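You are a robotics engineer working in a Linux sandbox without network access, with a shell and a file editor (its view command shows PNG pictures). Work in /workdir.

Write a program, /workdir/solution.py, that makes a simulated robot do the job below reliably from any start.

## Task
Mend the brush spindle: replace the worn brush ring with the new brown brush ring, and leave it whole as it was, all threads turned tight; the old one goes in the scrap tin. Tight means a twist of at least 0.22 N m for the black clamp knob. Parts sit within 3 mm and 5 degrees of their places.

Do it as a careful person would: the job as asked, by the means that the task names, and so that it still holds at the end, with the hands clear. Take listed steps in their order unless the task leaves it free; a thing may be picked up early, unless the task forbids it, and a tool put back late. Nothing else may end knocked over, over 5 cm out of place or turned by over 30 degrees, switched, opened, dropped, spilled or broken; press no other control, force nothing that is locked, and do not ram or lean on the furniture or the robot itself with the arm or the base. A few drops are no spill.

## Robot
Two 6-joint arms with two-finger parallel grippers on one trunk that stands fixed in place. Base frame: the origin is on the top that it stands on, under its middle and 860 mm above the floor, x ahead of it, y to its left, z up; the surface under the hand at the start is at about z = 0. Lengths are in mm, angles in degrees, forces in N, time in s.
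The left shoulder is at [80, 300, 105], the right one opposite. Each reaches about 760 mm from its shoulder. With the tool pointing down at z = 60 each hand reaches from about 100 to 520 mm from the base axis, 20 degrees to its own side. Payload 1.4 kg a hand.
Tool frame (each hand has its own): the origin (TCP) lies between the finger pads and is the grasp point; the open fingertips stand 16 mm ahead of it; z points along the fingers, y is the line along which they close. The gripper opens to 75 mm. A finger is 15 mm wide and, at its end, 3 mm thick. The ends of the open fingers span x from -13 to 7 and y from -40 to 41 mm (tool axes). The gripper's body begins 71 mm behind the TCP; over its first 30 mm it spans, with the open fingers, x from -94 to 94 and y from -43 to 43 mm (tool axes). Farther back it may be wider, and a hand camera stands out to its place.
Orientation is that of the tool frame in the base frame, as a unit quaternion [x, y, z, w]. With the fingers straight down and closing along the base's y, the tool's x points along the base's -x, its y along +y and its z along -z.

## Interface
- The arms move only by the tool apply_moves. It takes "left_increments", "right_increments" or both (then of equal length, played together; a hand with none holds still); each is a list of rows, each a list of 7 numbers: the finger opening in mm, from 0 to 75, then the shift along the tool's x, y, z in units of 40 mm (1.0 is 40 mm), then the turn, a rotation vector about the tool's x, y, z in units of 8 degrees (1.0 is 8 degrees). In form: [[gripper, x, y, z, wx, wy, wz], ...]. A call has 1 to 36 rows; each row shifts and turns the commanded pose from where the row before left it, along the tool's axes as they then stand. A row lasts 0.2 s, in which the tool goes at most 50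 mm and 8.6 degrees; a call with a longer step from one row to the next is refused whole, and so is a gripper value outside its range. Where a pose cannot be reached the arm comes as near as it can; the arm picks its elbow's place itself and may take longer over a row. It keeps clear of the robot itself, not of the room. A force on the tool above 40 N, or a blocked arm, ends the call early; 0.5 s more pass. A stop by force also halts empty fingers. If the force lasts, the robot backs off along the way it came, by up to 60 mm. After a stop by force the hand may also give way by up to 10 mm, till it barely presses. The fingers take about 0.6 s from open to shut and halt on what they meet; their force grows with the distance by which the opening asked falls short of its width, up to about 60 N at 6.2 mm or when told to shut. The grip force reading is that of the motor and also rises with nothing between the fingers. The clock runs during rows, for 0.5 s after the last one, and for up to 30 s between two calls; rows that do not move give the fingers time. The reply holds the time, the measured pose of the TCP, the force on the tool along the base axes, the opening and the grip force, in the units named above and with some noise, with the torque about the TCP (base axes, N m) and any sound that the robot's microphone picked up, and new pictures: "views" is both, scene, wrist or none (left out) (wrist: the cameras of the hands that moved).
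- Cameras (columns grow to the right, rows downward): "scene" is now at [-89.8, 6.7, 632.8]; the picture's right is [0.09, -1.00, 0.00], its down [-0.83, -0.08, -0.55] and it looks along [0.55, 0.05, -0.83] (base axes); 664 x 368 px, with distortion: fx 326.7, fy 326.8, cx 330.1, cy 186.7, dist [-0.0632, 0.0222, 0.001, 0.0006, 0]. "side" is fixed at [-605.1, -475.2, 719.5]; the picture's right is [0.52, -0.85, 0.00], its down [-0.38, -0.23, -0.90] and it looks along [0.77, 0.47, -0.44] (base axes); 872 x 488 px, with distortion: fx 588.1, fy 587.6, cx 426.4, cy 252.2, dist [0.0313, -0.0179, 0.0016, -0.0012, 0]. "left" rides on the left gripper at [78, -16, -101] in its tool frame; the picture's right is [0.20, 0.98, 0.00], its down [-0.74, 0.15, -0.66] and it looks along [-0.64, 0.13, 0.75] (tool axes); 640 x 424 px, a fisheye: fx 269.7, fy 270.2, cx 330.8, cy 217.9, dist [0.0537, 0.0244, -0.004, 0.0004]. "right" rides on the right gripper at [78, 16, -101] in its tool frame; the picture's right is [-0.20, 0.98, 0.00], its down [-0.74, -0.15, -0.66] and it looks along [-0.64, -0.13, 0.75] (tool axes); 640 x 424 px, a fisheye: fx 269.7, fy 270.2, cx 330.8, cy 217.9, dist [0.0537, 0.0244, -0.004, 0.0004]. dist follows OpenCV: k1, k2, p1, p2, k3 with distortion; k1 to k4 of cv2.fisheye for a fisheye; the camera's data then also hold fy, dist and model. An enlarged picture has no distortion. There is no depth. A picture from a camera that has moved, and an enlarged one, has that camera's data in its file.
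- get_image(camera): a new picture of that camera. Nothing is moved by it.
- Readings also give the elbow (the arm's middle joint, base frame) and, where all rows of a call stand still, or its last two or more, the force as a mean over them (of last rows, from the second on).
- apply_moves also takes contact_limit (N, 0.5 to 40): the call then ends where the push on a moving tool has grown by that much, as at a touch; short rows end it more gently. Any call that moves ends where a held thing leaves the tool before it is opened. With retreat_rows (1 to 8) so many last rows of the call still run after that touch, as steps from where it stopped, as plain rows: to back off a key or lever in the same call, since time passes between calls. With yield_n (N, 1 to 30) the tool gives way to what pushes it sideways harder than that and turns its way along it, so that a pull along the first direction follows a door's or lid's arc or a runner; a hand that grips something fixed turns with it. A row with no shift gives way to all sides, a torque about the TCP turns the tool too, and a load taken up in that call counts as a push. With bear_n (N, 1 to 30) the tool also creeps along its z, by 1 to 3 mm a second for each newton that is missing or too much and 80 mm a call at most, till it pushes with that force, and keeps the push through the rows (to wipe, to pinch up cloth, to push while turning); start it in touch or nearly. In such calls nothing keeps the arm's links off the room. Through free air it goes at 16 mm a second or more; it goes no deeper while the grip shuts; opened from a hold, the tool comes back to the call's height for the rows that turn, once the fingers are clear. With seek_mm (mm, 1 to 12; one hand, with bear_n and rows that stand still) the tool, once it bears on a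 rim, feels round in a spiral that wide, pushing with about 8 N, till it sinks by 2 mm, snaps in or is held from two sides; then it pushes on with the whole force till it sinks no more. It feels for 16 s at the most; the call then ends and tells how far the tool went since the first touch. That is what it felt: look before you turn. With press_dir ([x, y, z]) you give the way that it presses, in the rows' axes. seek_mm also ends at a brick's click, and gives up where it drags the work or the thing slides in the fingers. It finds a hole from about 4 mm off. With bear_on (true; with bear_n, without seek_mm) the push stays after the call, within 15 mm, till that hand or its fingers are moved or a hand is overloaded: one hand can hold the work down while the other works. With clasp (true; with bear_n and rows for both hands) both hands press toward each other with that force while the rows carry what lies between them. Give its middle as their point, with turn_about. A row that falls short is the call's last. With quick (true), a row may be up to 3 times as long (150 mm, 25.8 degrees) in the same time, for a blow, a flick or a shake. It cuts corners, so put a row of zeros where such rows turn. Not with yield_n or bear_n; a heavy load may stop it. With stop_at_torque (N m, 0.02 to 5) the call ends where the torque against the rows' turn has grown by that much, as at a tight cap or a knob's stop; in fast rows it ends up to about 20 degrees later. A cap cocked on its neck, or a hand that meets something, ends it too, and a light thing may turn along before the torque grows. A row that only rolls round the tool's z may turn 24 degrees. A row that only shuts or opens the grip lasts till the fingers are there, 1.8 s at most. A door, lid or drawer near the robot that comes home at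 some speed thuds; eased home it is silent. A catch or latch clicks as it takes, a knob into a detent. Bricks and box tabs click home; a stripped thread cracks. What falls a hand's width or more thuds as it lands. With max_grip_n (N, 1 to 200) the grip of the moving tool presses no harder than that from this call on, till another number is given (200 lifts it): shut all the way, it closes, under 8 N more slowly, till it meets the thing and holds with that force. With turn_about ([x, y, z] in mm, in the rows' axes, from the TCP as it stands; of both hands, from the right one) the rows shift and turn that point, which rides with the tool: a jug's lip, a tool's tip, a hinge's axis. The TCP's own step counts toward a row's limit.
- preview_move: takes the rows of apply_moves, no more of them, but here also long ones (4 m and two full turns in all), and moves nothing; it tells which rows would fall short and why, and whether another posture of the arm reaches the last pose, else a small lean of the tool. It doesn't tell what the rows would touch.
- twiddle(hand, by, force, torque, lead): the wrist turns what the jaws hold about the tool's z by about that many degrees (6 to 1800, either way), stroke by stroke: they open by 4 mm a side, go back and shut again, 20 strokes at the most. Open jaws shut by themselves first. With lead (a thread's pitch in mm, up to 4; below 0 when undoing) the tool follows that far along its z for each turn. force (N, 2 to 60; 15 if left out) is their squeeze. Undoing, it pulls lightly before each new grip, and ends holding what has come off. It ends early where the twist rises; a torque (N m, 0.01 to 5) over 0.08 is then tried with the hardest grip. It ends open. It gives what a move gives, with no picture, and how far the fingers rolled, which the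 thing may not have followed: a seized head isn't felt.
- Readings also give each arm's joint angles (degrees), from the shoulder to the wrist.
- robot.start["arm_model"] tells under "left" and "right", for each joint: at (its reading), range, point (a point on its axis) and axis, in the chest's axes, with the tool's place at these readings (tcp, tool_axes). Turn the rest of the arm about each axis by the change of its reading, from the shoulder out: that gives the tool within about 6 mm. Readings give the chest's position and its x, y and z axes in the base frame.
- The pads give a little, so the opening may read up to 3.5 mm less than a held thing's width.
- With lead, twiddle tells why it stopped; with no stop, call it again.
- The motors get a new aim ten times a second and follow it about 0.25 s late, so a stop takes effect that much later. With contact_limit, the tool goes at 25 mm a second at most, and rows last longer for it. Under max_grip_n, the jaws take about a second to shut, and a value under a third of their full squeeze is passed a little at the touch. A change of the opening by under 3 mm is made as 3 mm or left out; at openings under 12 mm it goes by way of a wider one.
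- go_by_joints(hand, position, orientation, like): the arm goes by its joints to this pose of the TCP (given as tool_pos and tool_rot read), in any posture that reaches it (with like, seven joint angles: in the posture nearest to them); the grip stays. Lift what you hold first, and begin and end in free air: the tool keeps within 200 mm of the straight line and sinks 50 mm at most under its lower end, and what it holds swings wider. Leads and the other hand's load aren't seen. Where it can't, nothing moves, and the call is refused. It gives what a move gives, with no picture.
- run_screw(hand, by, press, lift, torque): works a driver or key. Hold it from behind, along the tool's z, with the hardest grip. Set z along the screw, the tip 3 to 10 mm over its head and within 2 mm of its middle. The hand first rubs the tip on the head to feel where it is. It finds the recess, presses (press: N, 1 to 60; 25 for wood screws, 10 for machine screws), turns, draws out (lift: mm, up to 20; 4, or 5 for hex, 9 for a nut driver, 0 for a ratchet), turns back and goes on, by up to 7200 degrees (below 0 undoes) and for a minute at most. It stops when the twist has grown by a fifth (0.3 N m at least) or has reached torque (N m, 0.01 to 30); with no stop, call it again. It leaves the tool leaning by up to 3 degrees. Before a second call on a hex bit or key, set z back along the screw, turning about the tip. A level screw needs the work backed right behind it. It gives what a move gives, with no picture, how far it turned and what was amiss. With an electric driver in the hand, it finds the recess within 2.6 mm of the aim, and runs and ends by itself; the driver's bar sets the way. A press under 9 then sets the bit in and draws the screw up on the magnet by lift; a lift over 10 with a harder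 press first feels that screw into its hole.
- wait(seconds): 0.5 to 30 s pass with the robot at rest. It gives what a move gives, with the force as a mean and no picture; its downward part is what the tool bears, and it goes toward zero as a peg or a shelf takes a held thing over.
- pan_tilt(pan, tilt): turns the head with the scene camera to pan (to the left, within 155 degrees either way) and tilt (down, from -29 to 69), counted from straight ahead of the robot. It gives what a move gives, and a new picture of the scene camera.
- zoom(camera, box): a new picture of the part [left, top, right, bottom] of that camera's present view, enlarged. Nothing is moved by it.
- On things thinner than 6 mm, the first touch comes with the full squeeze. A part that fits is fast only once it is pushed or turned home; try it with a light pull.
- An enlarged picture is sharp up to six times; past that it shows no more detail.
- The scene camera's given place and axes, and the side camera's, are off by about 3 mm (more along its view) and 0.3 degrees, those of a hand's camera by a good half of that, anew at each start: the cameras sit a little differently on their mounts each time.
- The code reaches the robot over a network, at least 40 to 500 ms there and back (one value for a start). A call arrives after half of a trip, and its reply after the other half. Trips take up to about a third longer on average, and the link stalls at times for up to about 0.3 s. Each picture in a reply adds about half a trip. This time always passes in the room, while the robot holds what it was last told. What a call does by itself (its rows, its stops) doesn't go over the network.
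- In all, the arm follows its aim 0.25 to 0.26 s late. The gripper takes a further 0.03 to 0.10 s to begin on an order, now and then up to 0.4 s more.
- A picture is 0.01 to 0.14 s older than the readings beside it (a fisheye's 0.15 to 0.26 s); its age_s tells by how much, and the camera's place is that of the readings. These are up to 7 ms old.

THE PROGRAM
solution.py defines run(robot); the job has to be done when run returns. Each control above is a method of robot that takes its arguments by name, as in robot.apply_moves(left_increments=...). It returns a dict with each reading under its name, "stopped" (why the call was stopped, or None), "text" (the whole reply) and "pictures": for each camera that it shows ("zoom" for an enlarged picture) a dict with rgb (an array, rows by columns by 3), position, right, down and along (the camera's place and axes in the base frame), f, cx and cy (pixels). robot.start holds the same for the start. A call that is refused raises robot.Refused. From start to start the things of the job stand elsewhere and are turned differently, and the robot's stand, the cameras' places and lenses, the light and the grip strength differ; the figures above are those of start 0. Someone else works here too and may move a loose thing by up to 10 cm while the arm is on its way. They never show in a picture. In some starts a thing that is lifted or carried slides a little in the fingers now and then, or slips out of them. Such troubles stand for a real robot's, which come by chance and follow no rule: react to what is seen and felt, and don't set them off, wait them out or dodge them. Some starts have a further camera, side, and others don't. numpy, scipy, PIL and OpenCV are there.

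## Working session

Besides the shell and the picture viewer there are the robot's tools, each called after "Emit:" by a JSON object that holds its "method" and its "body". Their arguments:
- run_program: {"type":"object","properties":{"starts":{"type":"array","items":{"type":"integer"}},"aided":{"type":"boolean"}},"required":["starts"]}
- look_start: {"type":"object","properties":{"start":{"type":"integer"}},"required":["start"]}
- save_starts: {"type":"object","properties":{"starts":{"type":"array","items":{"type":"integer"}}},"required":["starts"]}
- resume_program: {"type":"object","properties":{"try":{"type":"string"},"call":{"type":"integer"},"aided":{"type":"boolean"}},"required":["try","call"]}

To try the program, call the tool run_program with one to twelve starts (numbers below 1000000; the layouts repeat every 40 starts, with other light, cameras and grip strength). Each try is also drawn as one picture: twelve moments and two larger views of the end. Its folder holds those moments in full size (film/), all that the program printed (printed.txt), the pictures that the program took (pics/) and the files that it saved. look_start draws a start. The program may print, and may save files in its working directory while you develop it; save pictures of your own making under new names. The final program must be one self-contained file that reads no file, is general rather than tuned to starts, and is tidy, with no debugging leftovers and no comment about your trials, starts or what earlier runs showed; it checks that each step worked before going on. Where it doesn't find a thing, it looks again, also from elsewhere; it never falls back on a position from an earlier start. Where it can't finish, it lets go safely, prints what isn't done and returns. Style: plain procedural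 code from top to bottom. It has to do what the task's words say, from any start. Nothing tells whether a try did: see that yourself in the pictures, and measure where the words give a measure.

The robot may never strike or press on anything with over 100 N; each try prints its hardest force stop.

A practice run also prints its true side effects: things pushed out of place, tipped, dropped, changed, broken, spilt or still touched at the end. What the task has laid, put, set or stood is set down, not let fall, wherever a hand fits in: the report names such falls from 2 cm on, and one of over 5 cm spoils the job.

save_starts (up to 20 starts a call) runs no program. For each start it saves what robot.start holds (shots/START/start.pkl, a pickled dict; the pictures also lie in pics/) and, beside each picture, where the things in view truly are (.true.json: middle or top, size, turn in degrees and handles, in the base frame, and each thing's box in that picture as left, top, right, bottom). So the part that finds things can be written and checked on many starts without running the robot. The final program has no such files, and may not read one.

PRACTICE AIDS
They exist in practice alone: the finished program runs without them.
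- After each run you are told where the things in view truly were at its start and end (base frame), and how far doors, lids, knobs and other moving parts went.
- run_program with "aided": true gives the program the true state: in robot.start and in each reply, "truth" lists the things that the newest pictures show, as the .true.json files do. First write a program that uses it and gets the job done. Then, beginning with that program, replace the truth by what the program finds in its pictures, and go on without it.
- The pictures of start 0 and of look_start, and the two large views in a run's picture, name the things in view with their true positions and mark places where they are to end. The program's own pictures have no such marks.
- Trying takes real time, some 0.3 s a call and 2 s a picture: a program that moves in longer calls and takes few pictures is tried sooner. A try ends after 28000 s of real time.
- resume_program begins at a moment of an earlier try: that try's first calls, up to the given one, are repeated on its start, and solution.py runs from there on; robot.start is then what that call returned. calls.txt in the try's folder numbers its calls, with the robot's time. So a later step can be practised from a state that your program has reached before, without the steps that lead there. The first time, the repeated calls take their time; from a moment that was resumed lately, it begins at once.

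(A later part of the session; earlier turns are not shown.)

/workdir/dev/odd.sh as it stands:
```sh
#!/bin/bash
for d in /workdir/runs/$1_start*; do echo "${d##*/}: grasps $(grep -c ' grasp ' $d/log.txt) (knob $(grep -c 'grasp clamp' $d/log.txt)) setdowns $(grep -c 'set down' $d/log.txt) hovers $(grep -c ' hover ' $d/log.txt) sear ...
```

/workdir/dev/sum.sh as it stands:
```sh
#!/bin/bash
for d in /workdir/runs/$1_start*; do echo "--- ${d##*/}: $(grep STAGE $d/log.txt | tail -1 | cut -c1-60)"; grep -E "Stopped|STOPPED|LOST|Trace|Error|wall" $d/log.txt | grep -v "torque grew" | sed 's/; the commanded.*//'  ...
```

Emit:
{"method": "run_program", "body": {"starts": [1,24,25,26,27,31,33,35], "aided": true}}

```text
start 1: the program ran to its end; ended at 1594 s after 876 calls; force stops 0; side effects: none; picture: runs/017_start1/film.png
truly, at the start (base frame, mm): polisher spindle stand middle [245.0, 125.0, 80.0], turned -90.0 degrees; brown brush ring middle [285.0, -146.0, 20.0], turned -83.0 degrees; black brush ring middle [245.0, 125.0, 82.0], turned -90.0 degrees; felt buffing ring middle [245.0, 125.0, 125.0], turned -90.0 degrees; steel clamp washer middle [245.0, 125.0, 145.0], turned -90.0 degrees; black clamp knob middle [245.0, 125.0, 160.0], turned -90.0 degrees; worn brush ring middle [245.0, 125.0, 40.0], turned -90.0 degrees; scrap top [290.0, 275.0, 4.0], turned -90.0 degrees; scrap tin middle [290.0, 275.0, 14.0], turned -90.0 degrees; peg jaw middle [512.0, -204.0, 9.0], turned to -0.0 degrees (shut 0.0, open 17.0); sprung peg middle [521.0, -201.0, 9.0], turned 93.0 degrees; laundry liquid bottle middle [570.0, 230.0, 104.0], turned -90.0 degrees; distilled water bottle middle [580.0, 340.0, 99.0], turned -100.0 degrees; peg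 jaw middle [511.0, -121.0, 9.0], turned to -0.0 degrees (shut 0.0, open 17.0); sprung peg middle [521.0, -119.0, 9.0], turned 87.0 degrees; nail brush middle [470.0, 460.0, 18.0], turned 100.0 degrees
truly, at the end (base frame, mm): polisher spindle stand middle [245.0, 125.0, 80.0], turned -90.0 degrees; brown brush ring middle [245.0, 125.0, 40.0], turned -42.0 degrees; black brush ring middle [245.0, 125.0, 82.0], turned -87.0 degrees; felt buffing ring middle [245.0, 125.0, 125.0], turned -88.0 degrees; steel clamp washer middle [245.0, 125.0, 145.0], turned -86.0 degrees; black clamp knob middle [245.0, 125.0, 160.0], turned -45.0 degrees; worn brush ring middle [295.0, 276.0, 20.0], turned -51.0 degrees; scrap top [290.0, 275.0, 4.0], turned -90.0 degrees; scrap tin middle [290.0, 275.0, 14.0], turned -90.0 degrees; kitchen scale tare button middle [184.0, 385.0, 19.0], slid to -0.0 (shut 0.0, open 2.0); kitchen scale middle [270.0, 440.0, 9.0], turned -90.0 degrees; lid middle [570.0, 230.0, 201.0], turned -90.0 degrees; lid middle [580.0, 340.0, 191.0], turned -100.0 degrees; brush tray middle [274.0, -100.0, 7.0], turned -83.0 degrees; steam press heat dial middle [182.0, -505.0, 36.0], turned to 0.0 degrees (shut 0.0, open 270.0); laundry liquid bottle middle [570.0, 230.0, 104.0], turned -90.0 degrees
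truly, parts that move: peg jaw turns from 0 (shut) to 17 (open) degrees: -0 at the start, -0 to -0 on the way, -0 at the end; peg jaw turns from 0 (shut) to 17 (open) degrees: -0 at the start, -0 to -0 on the way, -0 at the end; peg jaw turns from 0 (shut) to 17 (open) degrees: -0 at the start, -0 to -0 on the way, -0 at the end; peg jaw turns from 0 (shut) to 17 (open) degrees: -0 at the start, -0 to -0 on the way, -0 at the end; peg jaw turns from 0 (shut) to 17 (open) degrees: -0 at the start, -0 to -0 on the way, -0 at the end; kitchen scale tare button slides from 0 (shut) to 2 (open) mm: -0 at the start, -0 to -0 on the way, -0 at the end; peg jaw turns from 0 (shut) to 17 (open) degrees: -0 at the start, -0 to -0 on the way, -0 at the end; steam press heat dial turns from 0 (shut) to 270 (open) degrees: 0 at the start, 0 to 0 on the way, 0 at the end

start 24: the program ran to its end; ended at 1320 s after 893 calls; force stops 0; side effects: none; picture: runs/017_start24/film.png
truly, at the start (base frame, mm): polisher spindle stand middle [295.0, 75.0, 80.0], turned -90.0 degrees; brown brush ring middle [364.0, -180.0, 20.0], turned -90.0 degrees; black brush ring middle [295.0, 75.0, 82.0], turned -90.0 degrees; felt buffing ring middle [295.0, 75.0, 125.0], turned -90.0 degrees; steel clamp washer middle [295.0, 75.0, 145.0], turned -90.0 degrees; black clamp knob middle [295.0, 75.0, 160.0], turned -90.0 degrees; worn brush ring middle [295.0, 75.0, 40.0], turned -90.0 degrees; scrap top [340.0, 225.0, 4.0], turned -90.0 degrees; scrap tin middle [340.0, 225.0, 14.0], turned -90.0 degrees; kitchen scale middle [320.0, 390.0, 9.0], turned -90.0 degrees; nail brush middle [520.0, 410.0, 18.0], turned 100.0 degrees; kitchen scale tare button middle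 [234.0, 335.0, 19.0], slid to -0.0 (shut 0.0, open 2.0); peg jaw middle [562.0, -254.0, 9.0], turned to -0.0 degrees (shut 0.0, open 17.0); brush tray middle [359.0, -133.0, 7.0], turned -90.0 degrees; sprung peg middle [571.0, -251.0, 9.0], turned 93.0 degrees; peg jaw middle [584.0, -253.0, 9.0], turned to -0.0 degrees (shut 0.0, open 17.0)
truly, at the end (base frame, mm): polisher spindle stand middle [295.0, 75.0, 80.0], turned -90.0 degrees; brown brush ring middle [296.0, 75.0, 40.0], turned -52.0 degrees; black brush ring middle [296.0, 75.0, 82.0], turned -88.0 degrees; felt buffing ring middle [296.0, 75.0, 125.0], turned -88.0 degrees; steel clamp washer middle [296.0, 75.0, 145.0], turned -84.0 degrees; black clamp knob middle [295.0, 75.0, 160.0], turned -42.0 degrees; worn brush ring middle [343.0, 223.0, 20.0], turned -58.0 degrees; scrap top [340.0, 225.0, 4.0], turned -90.0 degrees; kitchen scale tare button middle [234.0, 335.0, 19.0], slid to -0.0 (shut 0.0, open 2.0); kitchen scale middle [320.0, 390.0, 9.0], turned -90.0 degrees; scrap tin middle [340.0, 225.0, 14.0], turned -90.0 degrees; brush tray middle [359.0, -133.0, 7.0], turned -90.0 degrees; steam press heat dial middle [232.0, -555.0, 36.0], turned to 0.0 degrees (shut 0.0, open 270.0); nail brush middle [520.0, 410.0, 18.0], turned 100.0 degrees; coin middle [250.0, 550.0, 1.0], turned 90.0 degrees; peg jaw middle [562.0, -254.0, 9.0], turned to -0.0 degrees (shut 0.0, open 17.0)
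truly, parts that move: kitchen scale tare button slides from 0 (shut) to 2 (open) mm: -0 at the start, -0 to -0 on the way, -0 at the end; peg jaw turns from 0 (shut) to 17 (open) degrees: -0 at the start, -0 to -0 on the way, -0 at the end; peg jaw turns from 0 (shut) to 17 (open) degrees: -0 at the start, -0 to -0 on the way, -0 at the end; peg jaw turns from 0 (shut) to 17 (open) degrees: -0 at the start, -0 to -0 on the way, -0 at the end; peg jaw turns from 0 (shut) to 17 (open) degrees: -0 at the start, -0 to -0 on the way, -0 at the end; peg jaw turns from 0 (shut) to 17 (open) degrees: -0 at the start, -0 to -0 on the way, -0 at the end; steam press heat dial turns from 0 (shut) to 270 (open) degrees: 0 at the start, 0 to 0 on the way, 0 at the end; peg jaw turns from 0 (shut) to 17 (open) degrees: -0 at the start, -0 to -0 on the way, -0 at the end

start 25: the program ran to its end; ended at 1286 s after 859 calls; force stops 0; side effects: none; picture: runs/017_start25/film.png
truly, at the start (base frame, mm): polisher spindle stand middle [295.0, 75.0, 80.0], turned -90.0 degrees; brown brush ring middle [325.0, -213.0, 20.0], turned -86.0 degrees; red spacer middle [295.0, 75.0, 61.0], turned -90.0 degrees; black brush ring middle [295.0, 75.0, 82.0], turned -90.0 degrees; red spacer middle [295.0, 75.0, 104.0], turned -90.0 degrees; felt buffing ring middle [295.0, 75.0, 125.0], turned -90.0 degrees; steel clamp washer middle [295.0, 75.0, 145.0], turned -90.0 degrees; black clamp knob middle [295.0, 75.0, 160.0], turned -90.0 degrees; worn brush ring middle [295.0, 75.0, 40.0], turned -90.0 degrees; scrap top [340.0, 225.0, 4.0], turned -90.0 degrees; scrap tin middle [340.0, 225.0, 14.0], turned -90.0 degrees; kitchen scale middle [320.0, 390.0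, 9.0], turned -90.0 degrees; nail brush middle [520.0, 410.0, 18.0], turned 100.0 degrees; kitchen scale tare button middle [234.0, 335.0, 19.0], slid to -0.0 (shut 0.0, open 2.0); brush tray middle [317.0, -167.0, 7.0], turned -86.0 degrees; peg jaw middle [562.0, -254.0, 9.0], turned to -0.0 degrees (shut 0.0, open 17.0)
truly, at the end (base frame, mm): polisher spindle stand middle [295.0, 75.0, 80.0], turned -90.0 degrees; brown brush ring middle [295.0, 75.0, 40.0], turned -50.0 degrees; red spacer middle [295.0, 75.0, 61.0], turned -74.0 degrees; black brush ring middle [295.0, 75.0, 82.0], turned -88.0 degrees; red spacer middle [295.0, 75.0, 104.0], turned -88.0 degrees; felt buffing ring middle [295.0, 75.0, 125.0], turned -88.0 degrees; steel clamp washer middle [295.0, 75.0, 145.0], turned -83.0 degrees; black clamp knob middle [295.0, 75.0, 160.0], turned -43.0 degrees; worn brush ring middle [347.0, 224.0, 20.0], turned -54.0 degrees; scrap top [340.0, 225.0, 4.0], turned -90.0 degrees; kitchen scale tare button middle [234.0, 335.0, 19.0], slid to -0.0 (shut 0.0, open 2.0); kitchen scale middle [320.0, 390.0, 9.0], turned -90.0 degrees; scrap tin middle [340.0, 225.0, 14.0], turned -90.0 degrees; brush tray middle [317.0, -167.0, 7.0], turned -86.0 degrees; nail brush middle [520.0, 410.0, 18.0], turned 100.0 degrees; lid middle [630.0, 290.0, 191.0], turned -100.0 degrees
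truly, parts that move: kitchen scale tare button slides from 0 (shut) to 2 (open) mm: -0 at the start, -0 to -0 on the way, -0 at the end; peg jaw turns from 0 (shut) to 17 (open) degrees: -0 at the start, -0 to -0 on the way, -0 at the end; peg jaw turns from 0 (shut) to 17 (open) degrees: -0 at the start, -0 to -0 on the way, -0 at the end; peg jaw turns from 0 (shut) to 17 (open) degrees: -0 at the start, -0 to -0 on the way, -0 at the end; peg jaw turns from 0 (shut) to 17 (open) degrees: -0 at the start, -0 to -0 on the way, -0 at the end; steam press heat dial turns from 0 (shut) to 270 (open) degrees: 0 at the start, 0 to 0 on the way, 0 at the end; peg jaw turns from 0 (shut) to 17 (open) degrees: -0 at the start, -0 to -0 on the way, -0 at the end

start 26: the program ran to its end; ended at 1510 s after 864 calls; force stops 0; side effects: none; picture: runs/017_start26/film.png
truly, at the start (base frame, mm): polisher spindle stand middle [295.0, 75.0, 80.0], turned -90.0 degrees; brown brush ring middle [296.0, -207.0, 20.0], turned -97.0 degrees; black brush ring middle [295.0, 75.0, 82.0], turned -90.0 degrees; felt buffing ring middle [295.0, 75.0, 125.0], turned -90.0 degrees; steel clamp washer middle [295.0, 75.0, 145.0], turned -90.0 degrees; black clamp knob middle [295.0, 75.0, 160.0], turned -90.0 degrees; worn brush ring middle [295.0, 75.0, 40.0], turned -90.0 degrees; scrap top [340.0, 225.0, 4.0], turned -90.0 degrees; scrap tin middle [340.0, 225.0, 14.0], turned -90.0 degrees; kitchen scale middle [320.0, 390.0, 9.0], turned -90.0 degrees; kitchen scale tare button middle [234.0, 335.0, 19.0], slid to -0.0 (shut 0.0, open 2.0); nail brush middle [520.0, 410.0, 18.0], turned 100.0 degrees; peg jaw middle [562.0, -254.0, 9.0], turned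 to -0.0 degrees (shut 0.0, open 17.0); brush tray middle [297.0, -159.0, 7.0], turned -97.0 degrees; sprung peg middle [571.0, -251.0, 9.0], turned 93.0 degrees; peg jaw middle [584.0, -253.0, 9.0], turned to -0.0 degrees (shut 0.0, open 17.0)
truly, at the end (base frame, mm): polisher spindle stand middle [295.0, 75.0, 80.0], turned -90.0 degrees; brown brush ring middle [295.0, 75.0, 40.0], turned -59.0 degrees; black brush ring middle [296.0, 75.0, 82.0], turned -85.0 degrees; felt buffing ring middle [295.0, 75.0, 125.0], turned -86.0 degrees; steel clamp washer middle [295.0, 75.0, 145.0], turned -89.0 degrees; black clamp knob middle [295.0, 75.0, 160.0], turned -44.0 degrees; worn brush ring middle [345.0, 223.0, 20.0], turned -61.0 degrees; scrap top [340.0, 225.0, 4.0], turned -90.0 degrees; kitchen scale tare button middle [234.0, 335.0, 19.0], slid to -0.0 (shut 0.0, open 2.0); kitchen scale middle [320.0, 390.0, 9.0], turned -90.0 degrees; scrap tin middle [340.0, 225.0, 14.0], turned -90.0 degrees; brush tray middle [297.0, -159.0, 7.0], turned -97.0 degrees; nail brush middle [520.0, 410.0, 18.0], turned 100.0 degrees; coin middle [250.0, 550.0, 1.0], turned 90.0 degrees; peg jaw middle [562.0, -254.0, 9.0], turned to -0.0 degrees (shut 0.0, open 17.0); steam press heat dial middle [232.0, -555.0, 36.0], turned to 0.0 degrees (shut 0.0, open 270.0)
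truly, parts that move: kitchen scale tare button slides from 0 (shut) to 2 (open) mm: -0 at the start, -0 to -0 on the way, -0 at the end; peg jaw turns from 0 (shut) to 17 (open) degrees: -0 at the start, -0 to -0 on the way, -0 at the end; peg jaw turns from 0 (shut) to 17 (open) degrees: -0 at the start, -0 to -0 on the way, -0 at the end; peg jaw turns from 0 (shut) to 17 (open) degrees: -0 at the start, -0 to -0 on the way, -0 at the end; peg jaw turns from 0 (shut) to 17 (open) degrees: -0 at the start, -0 to -0 on the way, -0 at the end; peg jaw turns from 0 (shut) to 17 (open) degrees: -0 at the start, -0 to -0 on the way, -0 at the end; peg jaw turns from 0 (shut) to 17 (open) degrees: -0 at the start, -0 to -0 on the way, -0 at the end; steam press heat dial turns from 0 (shut) to 270 (open) degrees: 0 at the start, 0 to 0 on the way, 0 at the end

start 27: the program ran to its end; ended at 1366 s after 876 calls; force stops 0; side effects: none; picture: runs/017_start27/film.png
truly, at the start (base frame, mm): polisher spindle stand middle [245.0, 125.0, 80.0], turned -90.0 degrees; brown brush ring middle [253.0, -151.0, 20.0], turned -86.0 degrees; black brush ring middle [245.0, 125.0, 82.0], turned -90.0 degrees; felt buffing ring middle [245.0, 125.0, 125.0], turned -90.0 degrees; steel clamp washer middle [245.0, 125.0, 145.0], turned -90.0 degrees; black clamp knob middle [245.0, 125.0, 160.0], turned -90.0 degrees; worn brush ring middle [245.0, 125.0, 40.0], turned -90.0 degrees; scrap top [290.0, 275.0, 4.0], turned -90.0 degrees; scrap tin middle [290.0, 275.0, 14.0], turned -90.0 degrees; peg jaw middle [512.0, -204.0, 9.0], turned to -0.0 degrees (shut 0.0, open 17.0); sprung peg middle [521.0, -201.0, 9.0], turned 93.0 degrees; laundry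 liquid bottle middle [570.0, 230.0, 104.0], turned -90.0 degrees; distilled water bottle middle [580.0, 340.0, 99.0], turned -100.0 degrees; nail brush middle [470.0, 460.0, 18.0], turned 100.0 degrees; peg jaw middle [556.0, -204.0, 9.0], turned to -0.0 degrees (shut 0.0, open 17.0); lid middle [580.0, 340.0, 191.0], turned -100.0 degrees
truly, at the end (base frame, mm): polisher spindle stand middle [245.0, 125.0, 80.0], turned -90.0 degrees; brown brush ring middle [245.0, 126.0, 40.0], turned -57.0 degrees; black brush ring middle [245.0, 125.0, 82.0], turned -79.0 degrees; felt buffing ring middle [245.0, 125.0, 125.0], turned -90.0 degrees; steel clamp washer middle [245.0, 125.0, 145.0], turned -85.0 degrees; black clamp knob middle [245.0, 125.0, 160.0], turned -46.0 degrees; worn brush ring middle [293.0, 272.0, 20.0], turned -43.0 degrees; scrap top [290.0, 275.0, 4.0], turned -90.0 degrees; scrap tin middle [290.0, 275.0, 14.0], turned -90.0 degrees; kitchen scale middle [270.0, 440.0, 9.0], turned -90.0 degrees; lid middle [570.0, 230.0, 201.0], turned -90.0 degrees; lid middle [580.0, 340.0, 191.0], turned -100.0 degrees; brush tray middle [244.0, -105.0, 7.0], turned -86.0 degrees; nail brush middle [470.0, 460.0, 18.0], turned 100.0 degrees; laundry liquid bottle middle [570.0, 230.0, 104.0], turned -90.0 degrees; steam press heat dial middle [182.0, -505.0, 36.0], turned to 0.0 degrees (shut 0.0, open 270.0)
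truly, parts that move: peg jaw turns from 0 (shut) to 17 (open) degrees: -0 at the start, -0 to -0 on the way, -0 at the end; peg jaw turns from 0 (shut) to 17 (open) degrees: -0 at the start, -0 to -0 on the way, -0 at the end; peg jaw turns from 0 (shut) to 17 (open) degrees: -0 at the start, -0 to -0 on the way, -0 at the end; peg jaw turns from 0 (shut) to 17 (open) degrees: -0 at the start, -0 to -0 on the way, -0 at the end; peg jaw turns from 0 (shut) to 17 (open) degrees: -0 at the start, -0 to -0 on the way, -0 at the end; peg jaw turns from 0 (shut) to 17 (open) degrees: -0 at the start, -0 to -0 on the way, -0 at the end; peg jaw turns from 0 (shut) to 17 (open) degrees: -0 at the start, -0 to -0 on the way, -0 at the end; kitchen scale tare button slides from 0 (shut) to 2 (open) mm: -0 at the start, -0 to -0 on the way, -0 at the end

start 31: the program ran to its end; ended at 1542 s after 842 calls; force stops 0; side effects: none; picture: runs/017_start31/film.png
truly, at the start (base frame, mm): polisher spindle stand middle [245.0, 125.0, 80.0], turned -90.0 degrees; brown brush ring middle [257.0, -153.0, 20.0], turned -91.0 degrees; black brush ring middle [245.0, 125.0, 82.0], turned -90.0 degrees; felt buffing ring middle [245.0, 125.0, 125.0], turned -90.0 degrees; steel clamp washer middle [245.0, 125.0, 145.0], turned -90.0 degrees; black clamp knob middle [245.0, 125.0, 160.0], turned -90.0 degrees; worn brush ring middle [245.0, 125.0, 40.0], turned -90.0 degrees; scrap top [290.0, 275.0, 4.0], turned -90.0 degrees; scrap tin middle [290.0, 275.0, 14.0], turned -90.0 degrees; peg jaw middle [512.0, -204.0, 9.0], turned to -0.0 degrees (shut 0.0, open 17.0); laundry liquid bottle middle [570.0, 230.0, 104.0], turned -90.0 degrees; distilled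 water bottle middle [580.0, 340.0, 99.0], turned -100.0 degrees; sprung peg middle [543.0, -201.0, 9.0], turned 87.0 degrees; peg jaw middle [511.0, -121.0, 9.0], turned to -0.0 degrees (shut 0.0, open 17.0); nail brush middle [470.0, 460.0, 18.0], turned 100.0 degrees; peg jaw middle [556.0, -204.0, 9.0], turned to -0.0 degrees (shut 0.0, open 17.0)
truly, at the end (base frame, mm): polisher spindle stand middle [245.0, 125.0, 80.0], turned -91.0 degrees; brown brush ring middle [245.0, 126.0, 40.0], turned -63.0 degrees; black brush ring middle [245.0, 126.0, 82.0], turned -91.0 degrees; felt buffing ring middle [245.0, 126.0, 125.0], turned -90.0 degrees; steel clamp washer middle [245.0, 126.0, 145.0], turned -89.0 degrees; black clamp knob middle [245.0, 125.0, 160.0], turned -44.0 degrees; worn brush ring middle [295.0, 274.0, 20.0], turned -52.0 degrees; scrap top [290.0, 275.0, 4.0], turned -90.0 degrees; scrap tin middle [290.0, 275.0, 14.0], turned -90.0 degrees; kitchen scale middle [270.0, 440.0, 9.0], turned -90.0 degrees; lid middle [570.0, 230.0, 201.0], turned -90.0 degrees; lid middle [580.0, 340.0, 191.0], turned -100.0 degrees; steam press heat dial middle [182.0, -505.0, 36.0], turned to 0.0 degrees (shut 0.0, open 270.0); brush tray middle [252.0, -106.0, 7.0], turned -91.0 degrees; nail brush middle [470.0, 460.0, 18.0], turned 100.0 degrees; peg jaw middle [512.0, -204.0, 9.0], turned to -0.0 degrees (shut 0.0, open 17.0)
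truly, parts that move: peg jaw turns from 0 (shut) to 17 (open) degrees: -0 at the start, -0 to -0 on the way, -0 at the end; peg jaw turns from 0 (shut) to 17 (open) degrees: -0 at the start, -0 to -0 on the way, -0 at the end; peg jaw turns from 0 (shut) to 17 (open) degrees: -0 at the start, -0 to -0 on the way, -0 at the end; peg jaw turns from 0 (shut) to 17 (open) degrees: -0 at the start, -0 to -0 on the way, -0 at the end; peg jaw turns from 0 (shut) to 17 (open) degrees: -0 at the start, -0 to -0 on the way, -0 at the end; peg jaw turns from 0 (shut) to 17 (open) degrees: -0 at the start, -0 to -0 on the way, -0 at the end; kitchen scale tare button slides from 0 (shut) to 2 (open) mm: -0 at the start, -0 to -0 on the way, -0 at the end; peg jaw turns from 0 (shut) to 17 (open) degrees: -0 at the start, -0 to -0 on the way, -0 at the end

start 33: the program ran to its end; ended at 1213 s after 856 calls; force stops 0; side effects: none; picture: runs/017_start33/film.png
truly, at the start (base frame, mm): polisher spindle stand middle [245.0, 125.0, 80.0], turned -90.0 degrees; brown brush ring middle [281.0, -162.0, 20.0], turned -96.0 degrees; red spacer middle [245.0, 125.0, 61.0], turned -90.0 degrees; black brush ring middle [245.0, 125.0, 82.0], turned -90.0 degrees; red spacer middle [245.0, 125.0, 104.0], turned -90.0 degrees; felt buffing ring middle [245.0, 125.0, 125.0], turned -90.0 degrees; steel clamp washer middle [245.0, 125.0, 145.0], turned -90.0 degrees; black clamp knob middle [245.0, 125.0, 160.0], turned -90.0 degrees; worn brush ring middle [245.0, 125.0, 40.0], turned -90.0 degrees; scrap top [290.0, 275.0, 4.0], turned -90.0 degrees; scrap tin middle [290.0, 275.0, 14.0], turned -90.0 degrees; peg jaw middle [512.0, -204.0, 9.0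], turned to -0.0 degrees (shut 0.0, open 17.0); sprung peg middle [521.0, -201.0, 9.0], turned 93.0 degrees; laundry liquid bottle middle [570.0, 230.0, 104.0], turned -90.0 degrees; distilled water bottle middle [580.0, 340.0, 99.0], turned -100.0 degrees; brush tray middle [281.0, -114.0, 7.0], turned -96.0 degrees
truly, at the end (base frame, mm): polisher spindle stand middle [243.0, 127.0, 80.0], turned -92.0 degrees; brown brush ring middle [244.0, 128.0, 40.0], turned -64.0 degrees; red spacer middle [244.0, 128.0, 61.0], turned -34.0 degrees; black brush ring middle [244.0, 127.0, 82.0], turned -93.0 degrees; red spacer middle [244.0, 127.0, 104.0], turned -92.0 degrees; felt buffing ring middle [244.0, 127.0, 125.0], turned -92.0 degrees; steel clamp washer middle [243.0, 127.0, 145.0], turned -93.0 degrees; black clamp knob middle [243.0, 127.0, 160.0], turned -51.0 degrees; worn brush ring middle [294.0, 279.0, 20.0], turned -45.0 degrees; scrap top [290.0, 275.0, 4.0], turned -90.0 degrees; scrap tin middle [290.0, 275.0, 14.0], turned -90.0 degrees; kitchen scale middle [270.0, 440.0, 9.0], turned -90.0 degrees; lid middle [570.0, 230.0, 201.0], turned -90.0 degrees; lid middle [580.0, 340.0, 191.0], turned -100.0 degrees; brush tray middle [281.0, -114.0, 7.0], turned -96.0 degrees; steam press heat dial middle [182.0, -505.0, 36.0], turned to 0.0 degrees (shut 0.0, open 270.0)
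truly, parts that move: peg jaw turns from 0 (shut) to 17 (open) degrees: -0 at the start, -0 to -0 on the way, -0 at the end; peg jaw turns from 0 (shut) to 17 (open) degrees: -0 at the start, -0 to -0 on the way, -0 at the end; peg jaw turns from 0 (shut) to 17 (open) degrees: -0 at the start, -0 to -0 on the way, -0 at the end; peg jaw turns from 0 (shut) to 17 (open) degrees: -0 at the start, -0 to -0 on the way, -0 at the end; peg jaw turns from 0 (shut) to 17 (open) degrees: -0 at the start, -0 to -0 on the way, -0 at the end; kitchen scale tare button slides from 0 (shut) to 2 (open) mm: -0 at the start, -0 to -0 on the way, -0 at the end; steam press heat dial turns from 0 (shut) to 270 (open) degrees: 0 at the start, 0 to 0 on the way, 0 at the end; peg jaw turns from 0 (shut) to 17 (open) degrees: -0 at the start, -0 to -0 on the way, -0 at the end

start 35: the program ran to its end; ended at 1432 s after 866 calls; force stops 0; side effects: none; picture: runs/017_start35/film.png
truly, at the start (base frame, mm): polisher spindle stand middle [245.0, 125.0, 80.0], turned -90.0 degrees; brown brush ring middle [289.0, -159.0, 20.0], turned -84.0 degrees; black brush ring middle [245.0, 125.0, 82.0], turned -90.0 degrees; felt buffing ring middle [245.0, 125.0, 125.0], turned -90.0 degrees; steel clamp washer middle [245.0, 125.0, 145.0], turned -90.0 degrees; black clamp knob middle [245.0, 125.0, 160.0], turned -90.0 degrees; worn brush ring middle [245.0, 125.0, 40.0], turned -90.0 degrees; scrap top [290.0, 275.0, 4.0], turned -90.0 degrees; scrap tin middle [290.0, 275.0, 14.0], turned -90.0 degrees; peg jaw middle [512.0, -204.0, 9.0], turned to -0.0 degrees (shut 0.0, open 17.0); laundry liquid bottle middle [570.0, 230.0, 104.0], turned -90.0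 degrees; distilled water bottle middle [580.0, 340.0, 99.0], turned -100.0 degrees; sprung peg middle [543.0, -201.0, 9.0], turned 87.0 degrees; brush tray middle [279.0, -113.0, 7.0], turned -84.0 degrees; nail brush middle [470.0, 460.0, 18.0], turned 100.0 degrees; peg jaw middle [556.0, -204.0, 9.0], turned to -0.0 degrees (shut 0.0, open 17.0)
truly, at the end (base frame, mm): polisher spindle stand middle [244.0, 126.0, 80.0], turned -91.0 degrees; brown brush ring middle [245.0, 126.0, 40.0], turned -50.0 degrees; black brush ring middle [245.0, 126.0, 82.0], turned -91.0 degrees; felt buffing ring middle [244.0, 126.0, 125.0], turned -91.0 degrees; steel clamp washer middle [244.0, 126.0, 145.0], turned -88.0 degrees; black clamp knob middle [244.0, 126.0, 160.0], turned -44.0 degrees; worn brush ring middle [288.0, 276.0, 20.0], turned -82.0 degrees; scrap top [290.0, 275.0, 4.0], turned -90.0 degrees; scrap tin middle [290.0, 275.0, 14.0], turned -90.0 degrees; kitchen scale tare button middle [184.0, 385.0, 19.0], slid to -0.0 (shut 0.0, open 2.0); kitchen scale middle [270.0, 440.0, 9.0], turned -90.0 degrees; lid middle [570.0, 230.0, 201.0], turned -90.0 degrees; lid middle [580.0, 340.0, 191.0], turned -100.0 degrees; brush tray middle [279.0, -113.0, 7.0], turned -84.0 degrees; peg jaw middle [512.0, -204.0, 9.0], turned to -0.0 degrees (shut 0.0, open 17.0); steam press heat dial middle [182.0, -505.0, 36.0], turned to 0.0 degrees (shut 0.0, open 270.0)
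truly, parts that move: peg jaw turns from 0 (shut) to 17 (open) degrees: -0 at the start, -0 to -0 on the way, -0 at the end; peg jaw turns from 0 (shut) to 17 (open) degrees: -0 at the start, -0 to -0 on the way, -0 at the end; peg jaw turns from 0 (shut) to 17 (open) degrees: -0 at the start, -0 to -0 on the way, -0 at the end; peg jaw turns from 0 (shut) to 17 (open) degrees: -0 at the start, -0 to -0 on the way, -0 at the end; peg jaw turns from 0 (shut) to 17 (open) degrees: -0 at the start, -0 to -0 on the way, -0 at the end; peg jaw turns from 0 (shut) to 17 (open) degrees: -0 at the start, -0 to -0 on the way, -0 at the end; peg jaw turns from 0 (shut) to 17 (open) degrees: -0 at the start, -0 to -0 on the way, -0 at the end; kitchen scale tare button slides from 0 (shut) to 2 (open) mm: -0 at the start, -0 to -0 on the way, -0 at the end
```

```bash
cd /workdir; cp -r src src_017; dev/sum.sh 017 | grep -v wall; dev/odd.sh 017; grep -h "HOP\|knob tilt" runs/017_*/log.txt | cut -c1-110; for d in runs/017_*; do echo -n "${d##*/}: "; grep "out of reach" $d/trace.txt | grep apply | cut -d' ' -f1 | tr '\n' ' '; echo; done
```

```text
--- 017_start1: [875 1591s] === STAGE done real 3905
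--- 017_start24: [892 1318s] === STAGE done real 3345
--- 017_start25: [858 1283s] === STAGE done real 3332
--- 017_start26: [863 1507s] === STAGE done real 3595
--- 017_start27: [875 1363s] === STAGE done real 3477
--- 017_start31: [841 1539s] === STAGE done real 3744
--- 017_start33: [855 1211s] === STAGE done real 3124
--- 017_start35: [865 1429s] === STAGE done real 3521
[252 462s]   STOPPED stopped in row 6 (left hand): the held thing left the tool
[252 462s]   LOST washer
017_start1: grasps 22 (knob 10) setdowns 7 hovers 9 searches 4 lost 0 stops 0 low-support 
017_start24: grasps 24 (knob 10) setdowns 7 hovers 8 searches 6 lost 0 stops 0 low-support [6860.27 [7000.28 
017_start25: grasps 22 (knob 10) setdowns 7 hovers 8 searches 4 lost 0 stops 0 low-support 
017_start26: grasps 23 (knob 10) setdowns 7 hovers 7 searches 5 lost 0 stops 0 low-support [5940.0 [5990.17 
017_start27: grasps 22 (knob 10) setdowns 7 hovers 9 searches 4 lost 0 stops 0 low-support 
017_start31: grasps 22 (knob 10) setdowns 7 hovers 7 searches 4 lost 0 stops 0 low-support 
017_start33: grasps 22 (knob 10) setdowns 7 hovers 7 searches 4 lost 0 stops 0 low-support 
017_start35: grasps 23 (knob 10) setdowns 7 hovers 7 searches 4 lost 1 stops 1 low-support 
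[89 156s] knob tilt 12
[89 121s] knob tilt 16
[695 970s]     HOP [403.7  120.76   2.57] 0.53 [407.76 119.25  -0.85] 0.73
[89 120s] knob tilt 12
[441 654s]     HOP [341.55 224.63  -1.21] 0.69 [343.13 224.64  -6.3 ] 0.8
[89 148s] knob tilt 13
[89 132s] knob tilt 12
[89 158s] knob tilt 12
[89 116s] knob tilt 12
[89 141s] knob tilt 12
017_start1: 26 
017_start24: 
017_start25: 
017_start26: 
017_start27: 
017_start31: 
017_start33: 
017_start35: 
```

```bash
cd /workdir; sed -n '/^\[68[0-9] /p;/^\[69[0-9] /p;/^\[7[0-3][0-9] /p' runs/017_start24/log.txt | grep -v likely | cut -c1-130; echo; sed -n '/^\[25[0-9] /p;/^\[26[0-5] /p' runs/017_start35/log.txt | cut -c1-130; cat dev/t_ins.py | head -40; python3 dev/t_ins.py 017 2>&1 | cut -c1-150 | head -70
```

```text
[685 957s]     inspect [292.82  77.25   0.  ] -> [292.42  77.27  -0.  ] support 0.48
[686 957s]     inspect [292.42  77.27 141.  ] -> [289.3   79.48 136.48] support 0.27
[689 961s]     inspect [405.12 119.77   2.  ] -> [402.67 121.59   6.52] support 0.57
[690 961s]     inspect [399.24 122.26  12.  ] -> [402.36 121.74   7.01] support 0.58
[691 961s]   grasp washer [402.36 121.74   7.01] 0
[695 970s]     HOP [403.7  120.76   2.57] 0.53 [407.76 119.25  -0.85] 0.73
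[695 970s]     inspect [402.36 121.74   7.01] -> [407.76 119.25  -0.85] support 0.73
[699 975s]     inspect [292.42  77.27  -0.  ] -> [292.52  77.3   -0.  ] support 0.49
[700 975s]     inspect [292.52  77.3  141.  ] -> [289.44  79.62 136.41] support 0.28
[703 979s]     inspect [405.36 121.74   2.  ] -> [408.2  119.51  -1.47] support 0.68
[704 979s]     inspect [399.47 124.03  12.  ] -> [402.45 121.72   7.02] support 0.57
[705 979s]   grasp washer [408.2  119.51  -1.47] 0
[709 988s]     inspect [408.2  119.51  -1.47] -> [407.97 119.15  -0.77] support 0.75
[714 996s]     steer 5 [-0.38  0.64  0.62]
[719 1003s]     inspect [292.52  77.3   -0.  ] -> [292.22  77.42  -0.  ] support 0.45
[723 1006s]     load [-1.2  -1.26 -0.38] lean [ 0.09 -0.18 -0.  ] support 0.76 w 34.7
[724 1006s]     hover [ 0.11 -0.04  0.  ] 0.47
[727 1012s]     steer 3 [ 0.11 -0.21 -0.25]
[731 1015s]     touch [292.62  77.89 157.7 ] behind 7.45 F [0.1, -0.2, 3.6]
[732 1017s]     drawn 2.37 F [-1.0, -0.1, -1.2]
[736 1018s]     load [ 0.01 -0.    0.02] lean [ 0.03  0.11 -0.  ] support 0.77 w 34.7
[737 1018s]     hover [-0.06 -0.09  0.  ] 0.48

[250 458s]     steer 5 [0.45 0.39 0.15]
[252 462s]   STOPPED stopped in row 6 (left hand): the held thing left the tool; the commanded pose is now the measured one
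[252 462s]     drawn 10.89 F [-1.2, 1.0, -2.0]
[252 462s]   LOST washer
[257 466s]     inspect [245.68 122.54  -0.  ] -> [245.57 122.79  -0.  ] support 0.49
[258 466s]     inspect [245.57 122.79 141.  ] -> [246.83 121.76 139.64] support 0.74
[263 473s]     spot [407.5 275.    2. ] 0.06 refused before 0
[264 473s]     spot [407.5 215.    2. ] 0.06 refused before 0
[265 473s]     spot [407.5 110.    2. ] 0.05 refused before 0
import sys,re,time; sys.path[:0]=['/workdir/dev']
import draw, S; from S import *
np.set_printoptions(precision=1,suppress=True,linewidth=200)
S.DEBUG=lambda *a:None
P={'washer':(WASHER,36,2,25,'washer',4.5),'felt':(FELT,32,22,30,'felt',15.5),'upper':(SPACER,26,3,30,'spacer',6),'lower':(SPACER,26,3,44,'spacer',6),'black':(BRUSH,32,22,33,'black brush',15.5),'worn':(BRUSH,32,22,50,'worn',15.5),'brown':(BRUSH,32,22,50,'brown',15.5),'clamp':(None,36,4,12,'knob',10)}
for run in sys.argv[1:]:
    V=draw.views(run); name=None; on=False; stand=None; L=open('/workdir/runs/%s/log.txt'%run).read().split('\n'); cnt={}
    for i,l in enumerate(L):
        m=re.search(r'STAGE on (\w+)',l)
        if m: name=m[1]; on=True
        if 'STAGE knob' in l: on=False
        m=re.search(r'inspect .* -> \[(.*)\]',l)
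        if m:
            p=np.array(m[1].split(),float)
            if abs(p[2])<0.02: stand=p
        if not on or ' hover ' not in l: continue
        cnt[name]=cnt.get(name,0)+1
        if cnt[name]>3: continue
        n=int(l[1:].split()[0]); v=V[n]; vl=V[n-1]
        sh,w,hold,tilt,key,mid=P[name]
        f,a=v['load'][1:]; c=v['tool_pos']+v['tool_rot']@(f+mid*a)
        d=np.array(re.search(r'\[([^\]]*)\]',l.split('hover')[1])[1].split(),float); ac=facing(UP,v['pos']-stand); stand=stand+ac@d
        T=draw.tr(vl,key); T=min(T,key=lambda t:np.linalg.norm(t[0]-c)) if T else None
        St=draw.tr(v,'stand') or draw.tr(vl,'stand')
        if not T or not St: print(run,n,name,'no truth',T,St); continue
        e1=c-T[0]; e2=(stand-St[0][0])*FLAT
        res=[x for x in L[i+1:i+4] if 'touch' in x][:1]
        print(run[-2:],n,name,'part err',e1@ac,'stand err',(e2@ac)[:2],'rel',((e1-e2)@ac)[:2],'tilt',T[2],St[0][2],'|',res[0].split('touch')[1][:36] if res else '')
Traceback (most recent call last):
  File "/workdir/dev/t_ins.py", line 7, in <module>
    V=draw.views(run); name=None; on=False; stand=None; L=open('/workdir/runs/%s/log.txt'%run).read().split('\n'); cnt={}
  File "/workdir/dev/draw.py", line 20, in views
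    with open('/workdir/runs/%s/views.pkl'%run,'rb') as f:
         ~~~~^^^^^^^^^^^^^^^^^^^^^^^^^^^^^^^^^^^^^^^
FileNotFoundError: [Errno 2] No such file or directory: '/workdir/runs/017/views.pkl'
```

```bash
cd /workdir; python3 dev/t_ins.py 017_start1 017_start27 017_start25 017_start24 017_start33 2>&1 | cut -c1-150; grep -h " hover \| touch " runs/017_start25/log.txt | tail -5 | cut -c1-120
```

```text
t1 477 brown part err [2.9 1.5 0.4] stand err [1.2 0.2] rel [1.7 1.4] tilt 1 0 |  [245.08 123.75 158.61] behind 9.1 F
t1 492 brown part err [3.3 1.2 0.6] stand err [1.2 0.3] rel [2.1 1. ] tilt 1 0 |  [244.97 121.68 141.76] behind 0.58 
t1 536 lower part err [ 2.2  0.6 -0.3] stand err [0.7 0.7] rel [ 1.5 -0.1] tilt 1 0 |  [245.59 122.5  140.67] behind 0.05 
t1 580 black part err [1.9 0.9 0.8] stand err [0.5 0.5] rel [1.5 0.4] tilt 0 0 |  [246.   123.01 142.94] behind -2.64
t1 623 upper part err [ 1.8  1.2 -0.4] stand err [0.3 0.6] rel [1.5 0.6] tilt 1 0 |  [246.04 122.91 140.91] behind -1.45
t1 665 felt part err [1.4 0.7 0.1] stand err [0.7 1.1] rel [ 0.7 -0.4] tilt 0 0 |  [244.75 124.08 142.66] behind -2.57
t1 706 washer part err [-2.7  2.  -0.3] stand err [-0.2  0.6] rel [-2.5  1.4] tilt 0 0 |  [243.13 123.04 157.79] behind 8.62 
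t1 721 washer part err [-3.   1.6 -0.5] stand err [-0.1  0.4] rel [-2.8  1.1] tilt 0 0 |  [245.46 122.46 141.9 ] behind 1.16 
27 473 brown part err [ 0.6 -1.8  0.4] stand err [-0.5 -2.3] rel [1.1 0.5] tilt 1 0 |  [243.74 127.16 158.35] behind 8.62 
27 488 brown part err [ 0.1 -2.6 -0.2] stand err [-0.5 -1.7] rel [ 0.6 -0.9] tilt 0 0 |  [243.85 127.19 158.26] behind 7.92 
27 503 brown part err [ 0.2 -1.9  0.1] stand err [-0.5 -2. ] rel [0.7 0.1] tilt 0 0 |  [243.73 125.07 141.63] behind 0.81 
27 548 lower part err [-0.5 -2.2  0.4] stand err [-0.8 -2.4] rel [0.4 0.2] tilt 0 0 |  [245.82 125.8  142.84] behind 1.47 
27 590 black part err [ 0.2 -1.8  0.4] stand err [-1.3 -2.7] rel [1.5 0.9] tilt 0 0 |  [245.04 125.09 140.9 ] behind -2.8 
27 631 upper part err [-1.6 -1.1 -0.3] stand err [-0.6 -2.7] rel [-1.   1.5] tilt 0 0 |  [247.25 125.19 141.06] behind -2.89
27 673 felt part err [-1.1 -1.9  0.7] stand err [-0.3 -1.7] rel [-0.8 -0.3] tilt 0 0 |  [244.05 125.64 142.42] behind -1.73
27 715 washer part err [ 0.5 -1.  -0.1] stand err [ 1.2 -0.4] rel [-0.7 -0.6] tilt 0 0 |  [244.34 125.46 142.2 ] behind 2.37 
25 479 brown part err [-1.2  0.8  0.2] stand err [-0.8 -0.1] rel [-0.4  0.9] tilt 1 0 |  [296.02  75.44 142.91] behind -0.71
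25 522 lower part err [-1.5  0.6  0. ] stand err [-1.5 -0.3] rel [-0.1  0.9] tilt 1 0 |  [296.56  76.04 140.81] behind 2.21 
25 568 black part err [-1.   0.4 -0.3] stand err [-1.4 -0.2] rel [0.3 0.6] tilt 1 0 |  [296.86  75.36 140.95] behind 0.37 
25 611 upper part err [-2.5  0.2 -0. ] stand err [-1.5 -0. ] rel [-1.   0.2] tilt 0 0 |  [297.16  76.4  140.65] behind -1.12
25 652 felt part err [-2.4  0.2  0.4] stand err [-1.5 -0.7] rel [-0.8  0.9] tilt 1 0 |  [296.05  76.08 141.3 ] behind -0.3 
25 695 washer part err [-1.8 -0.6 -0.8] stand err [ 0.3 -1.9] rel [-2.1  1.3] tilt 1 0 |  [297.    75.7  141.95] behind 1.17 
24 478 brown part err [ 0.6 -2.8 -0.1] stand err [-0.  -3.6] rel [0.6 0.8] tilt 1 0 |  [292.29  76.77 141.78] behind 0.38 
24 521 lower part err [-0.2 -2.8 -0.2] stand err [-0.6 -3.2] rel [0.4 0.4] tilt 0 0 |  [293.59  76.86 142.36] behind 2.09 
24 565 black part err [-0.  -3.4  0.2] stand err [ 0.3 -4. ] rel [-0.3  0.6] tilt 1 0 |  [292.66  76.86 141.69] behind 0.88 
24 609 upper part err [-0.5 -3.3 -0. ] stand err [-0.4 -4.1] rel [-0.1  0.9] tilt 0 0 |  [293.15  77.78 142.25] behind -0.37
24 653 felt part err [-0.6 -3.4  0.1] stand err [-0.4 -3.2] rel [-0.2 -0.2] tilt 1 0 |  [293.23  77.69 140.89] behind 0.61 
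24 724 washer part err [ 1.7 -0.3 -1.4] stand err [ 3.8 -0.4] rel [-2.   0.1] tilt 0 0 |  [292.62  77.89 157.7 ] behind 7.45 
24 737 washer part err [ 2.  -0.6 -1.2] stand err [ 3.7 -0.6] rel [-1.7 -0. ] tilt 1 0 |  [294.81  76.98 141.5 ] behind 0.33 
33 482 brown part err [ 0.6 -1.5  0. ] stand err [-0.4 -1.1] rel [ 1.  -0.5] tilt 1 0 |  [244.75 125.44 141.55] behind 0.27 
33 526 lower part err [-1.2 -1.5 -0.7] stand err [-0.4 -2. ] rel [-0.8  0.5] tilt 1 0 |  [245.5  126.8  140.34] behind -0.25
33 571 black part err [-0.2 -1.9  0.8] stand err [-1.  -1.5] rel [ 0.8 -0.4] tilt 0 0 |  [244.85 126.22 142.3 ] behind -0.67
33 613 upper part err [-1.4 -2.3  0.4] stand err [-0.8 -2.8] rel [-0.6  0.5] tilt 1 0 |  [245.65 126.65 141.64] behind 1.02 
33 655 felt part err [-1.  -1.9 -0.1] stand err [-1.5 -1.6] rel [ 0.5 -0.2] tilt 0 0 |  [244.6  127.34 141.11] behind -0.46
33 700 washer part err [ 1.1 -0.8 -0.6] stand err [ 1.8 -0.9] rel [-0.7  0. ] tilt 1 0 |  [246.15 126.46 141.16] behind 0.56 
[707 981s]     touch [296.97  75.52 140.26] behind 4.31 F [0.6, -0.2, 3.0]
[729 1011s]     hover [-0.36  0.6   0.  ] 0.39
[736 1020s]     touch [295.99  75.95 160.94] behind 4.03 F [0.7, -0.2, 4.5]
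[744 1030s]     hover [-0.23  0.09  0.  ] 0.42
[750 1038s]     touch [294.47  76.4  158.5 ] behind 5.58 F [1.7, -3.4, 6.0]
```

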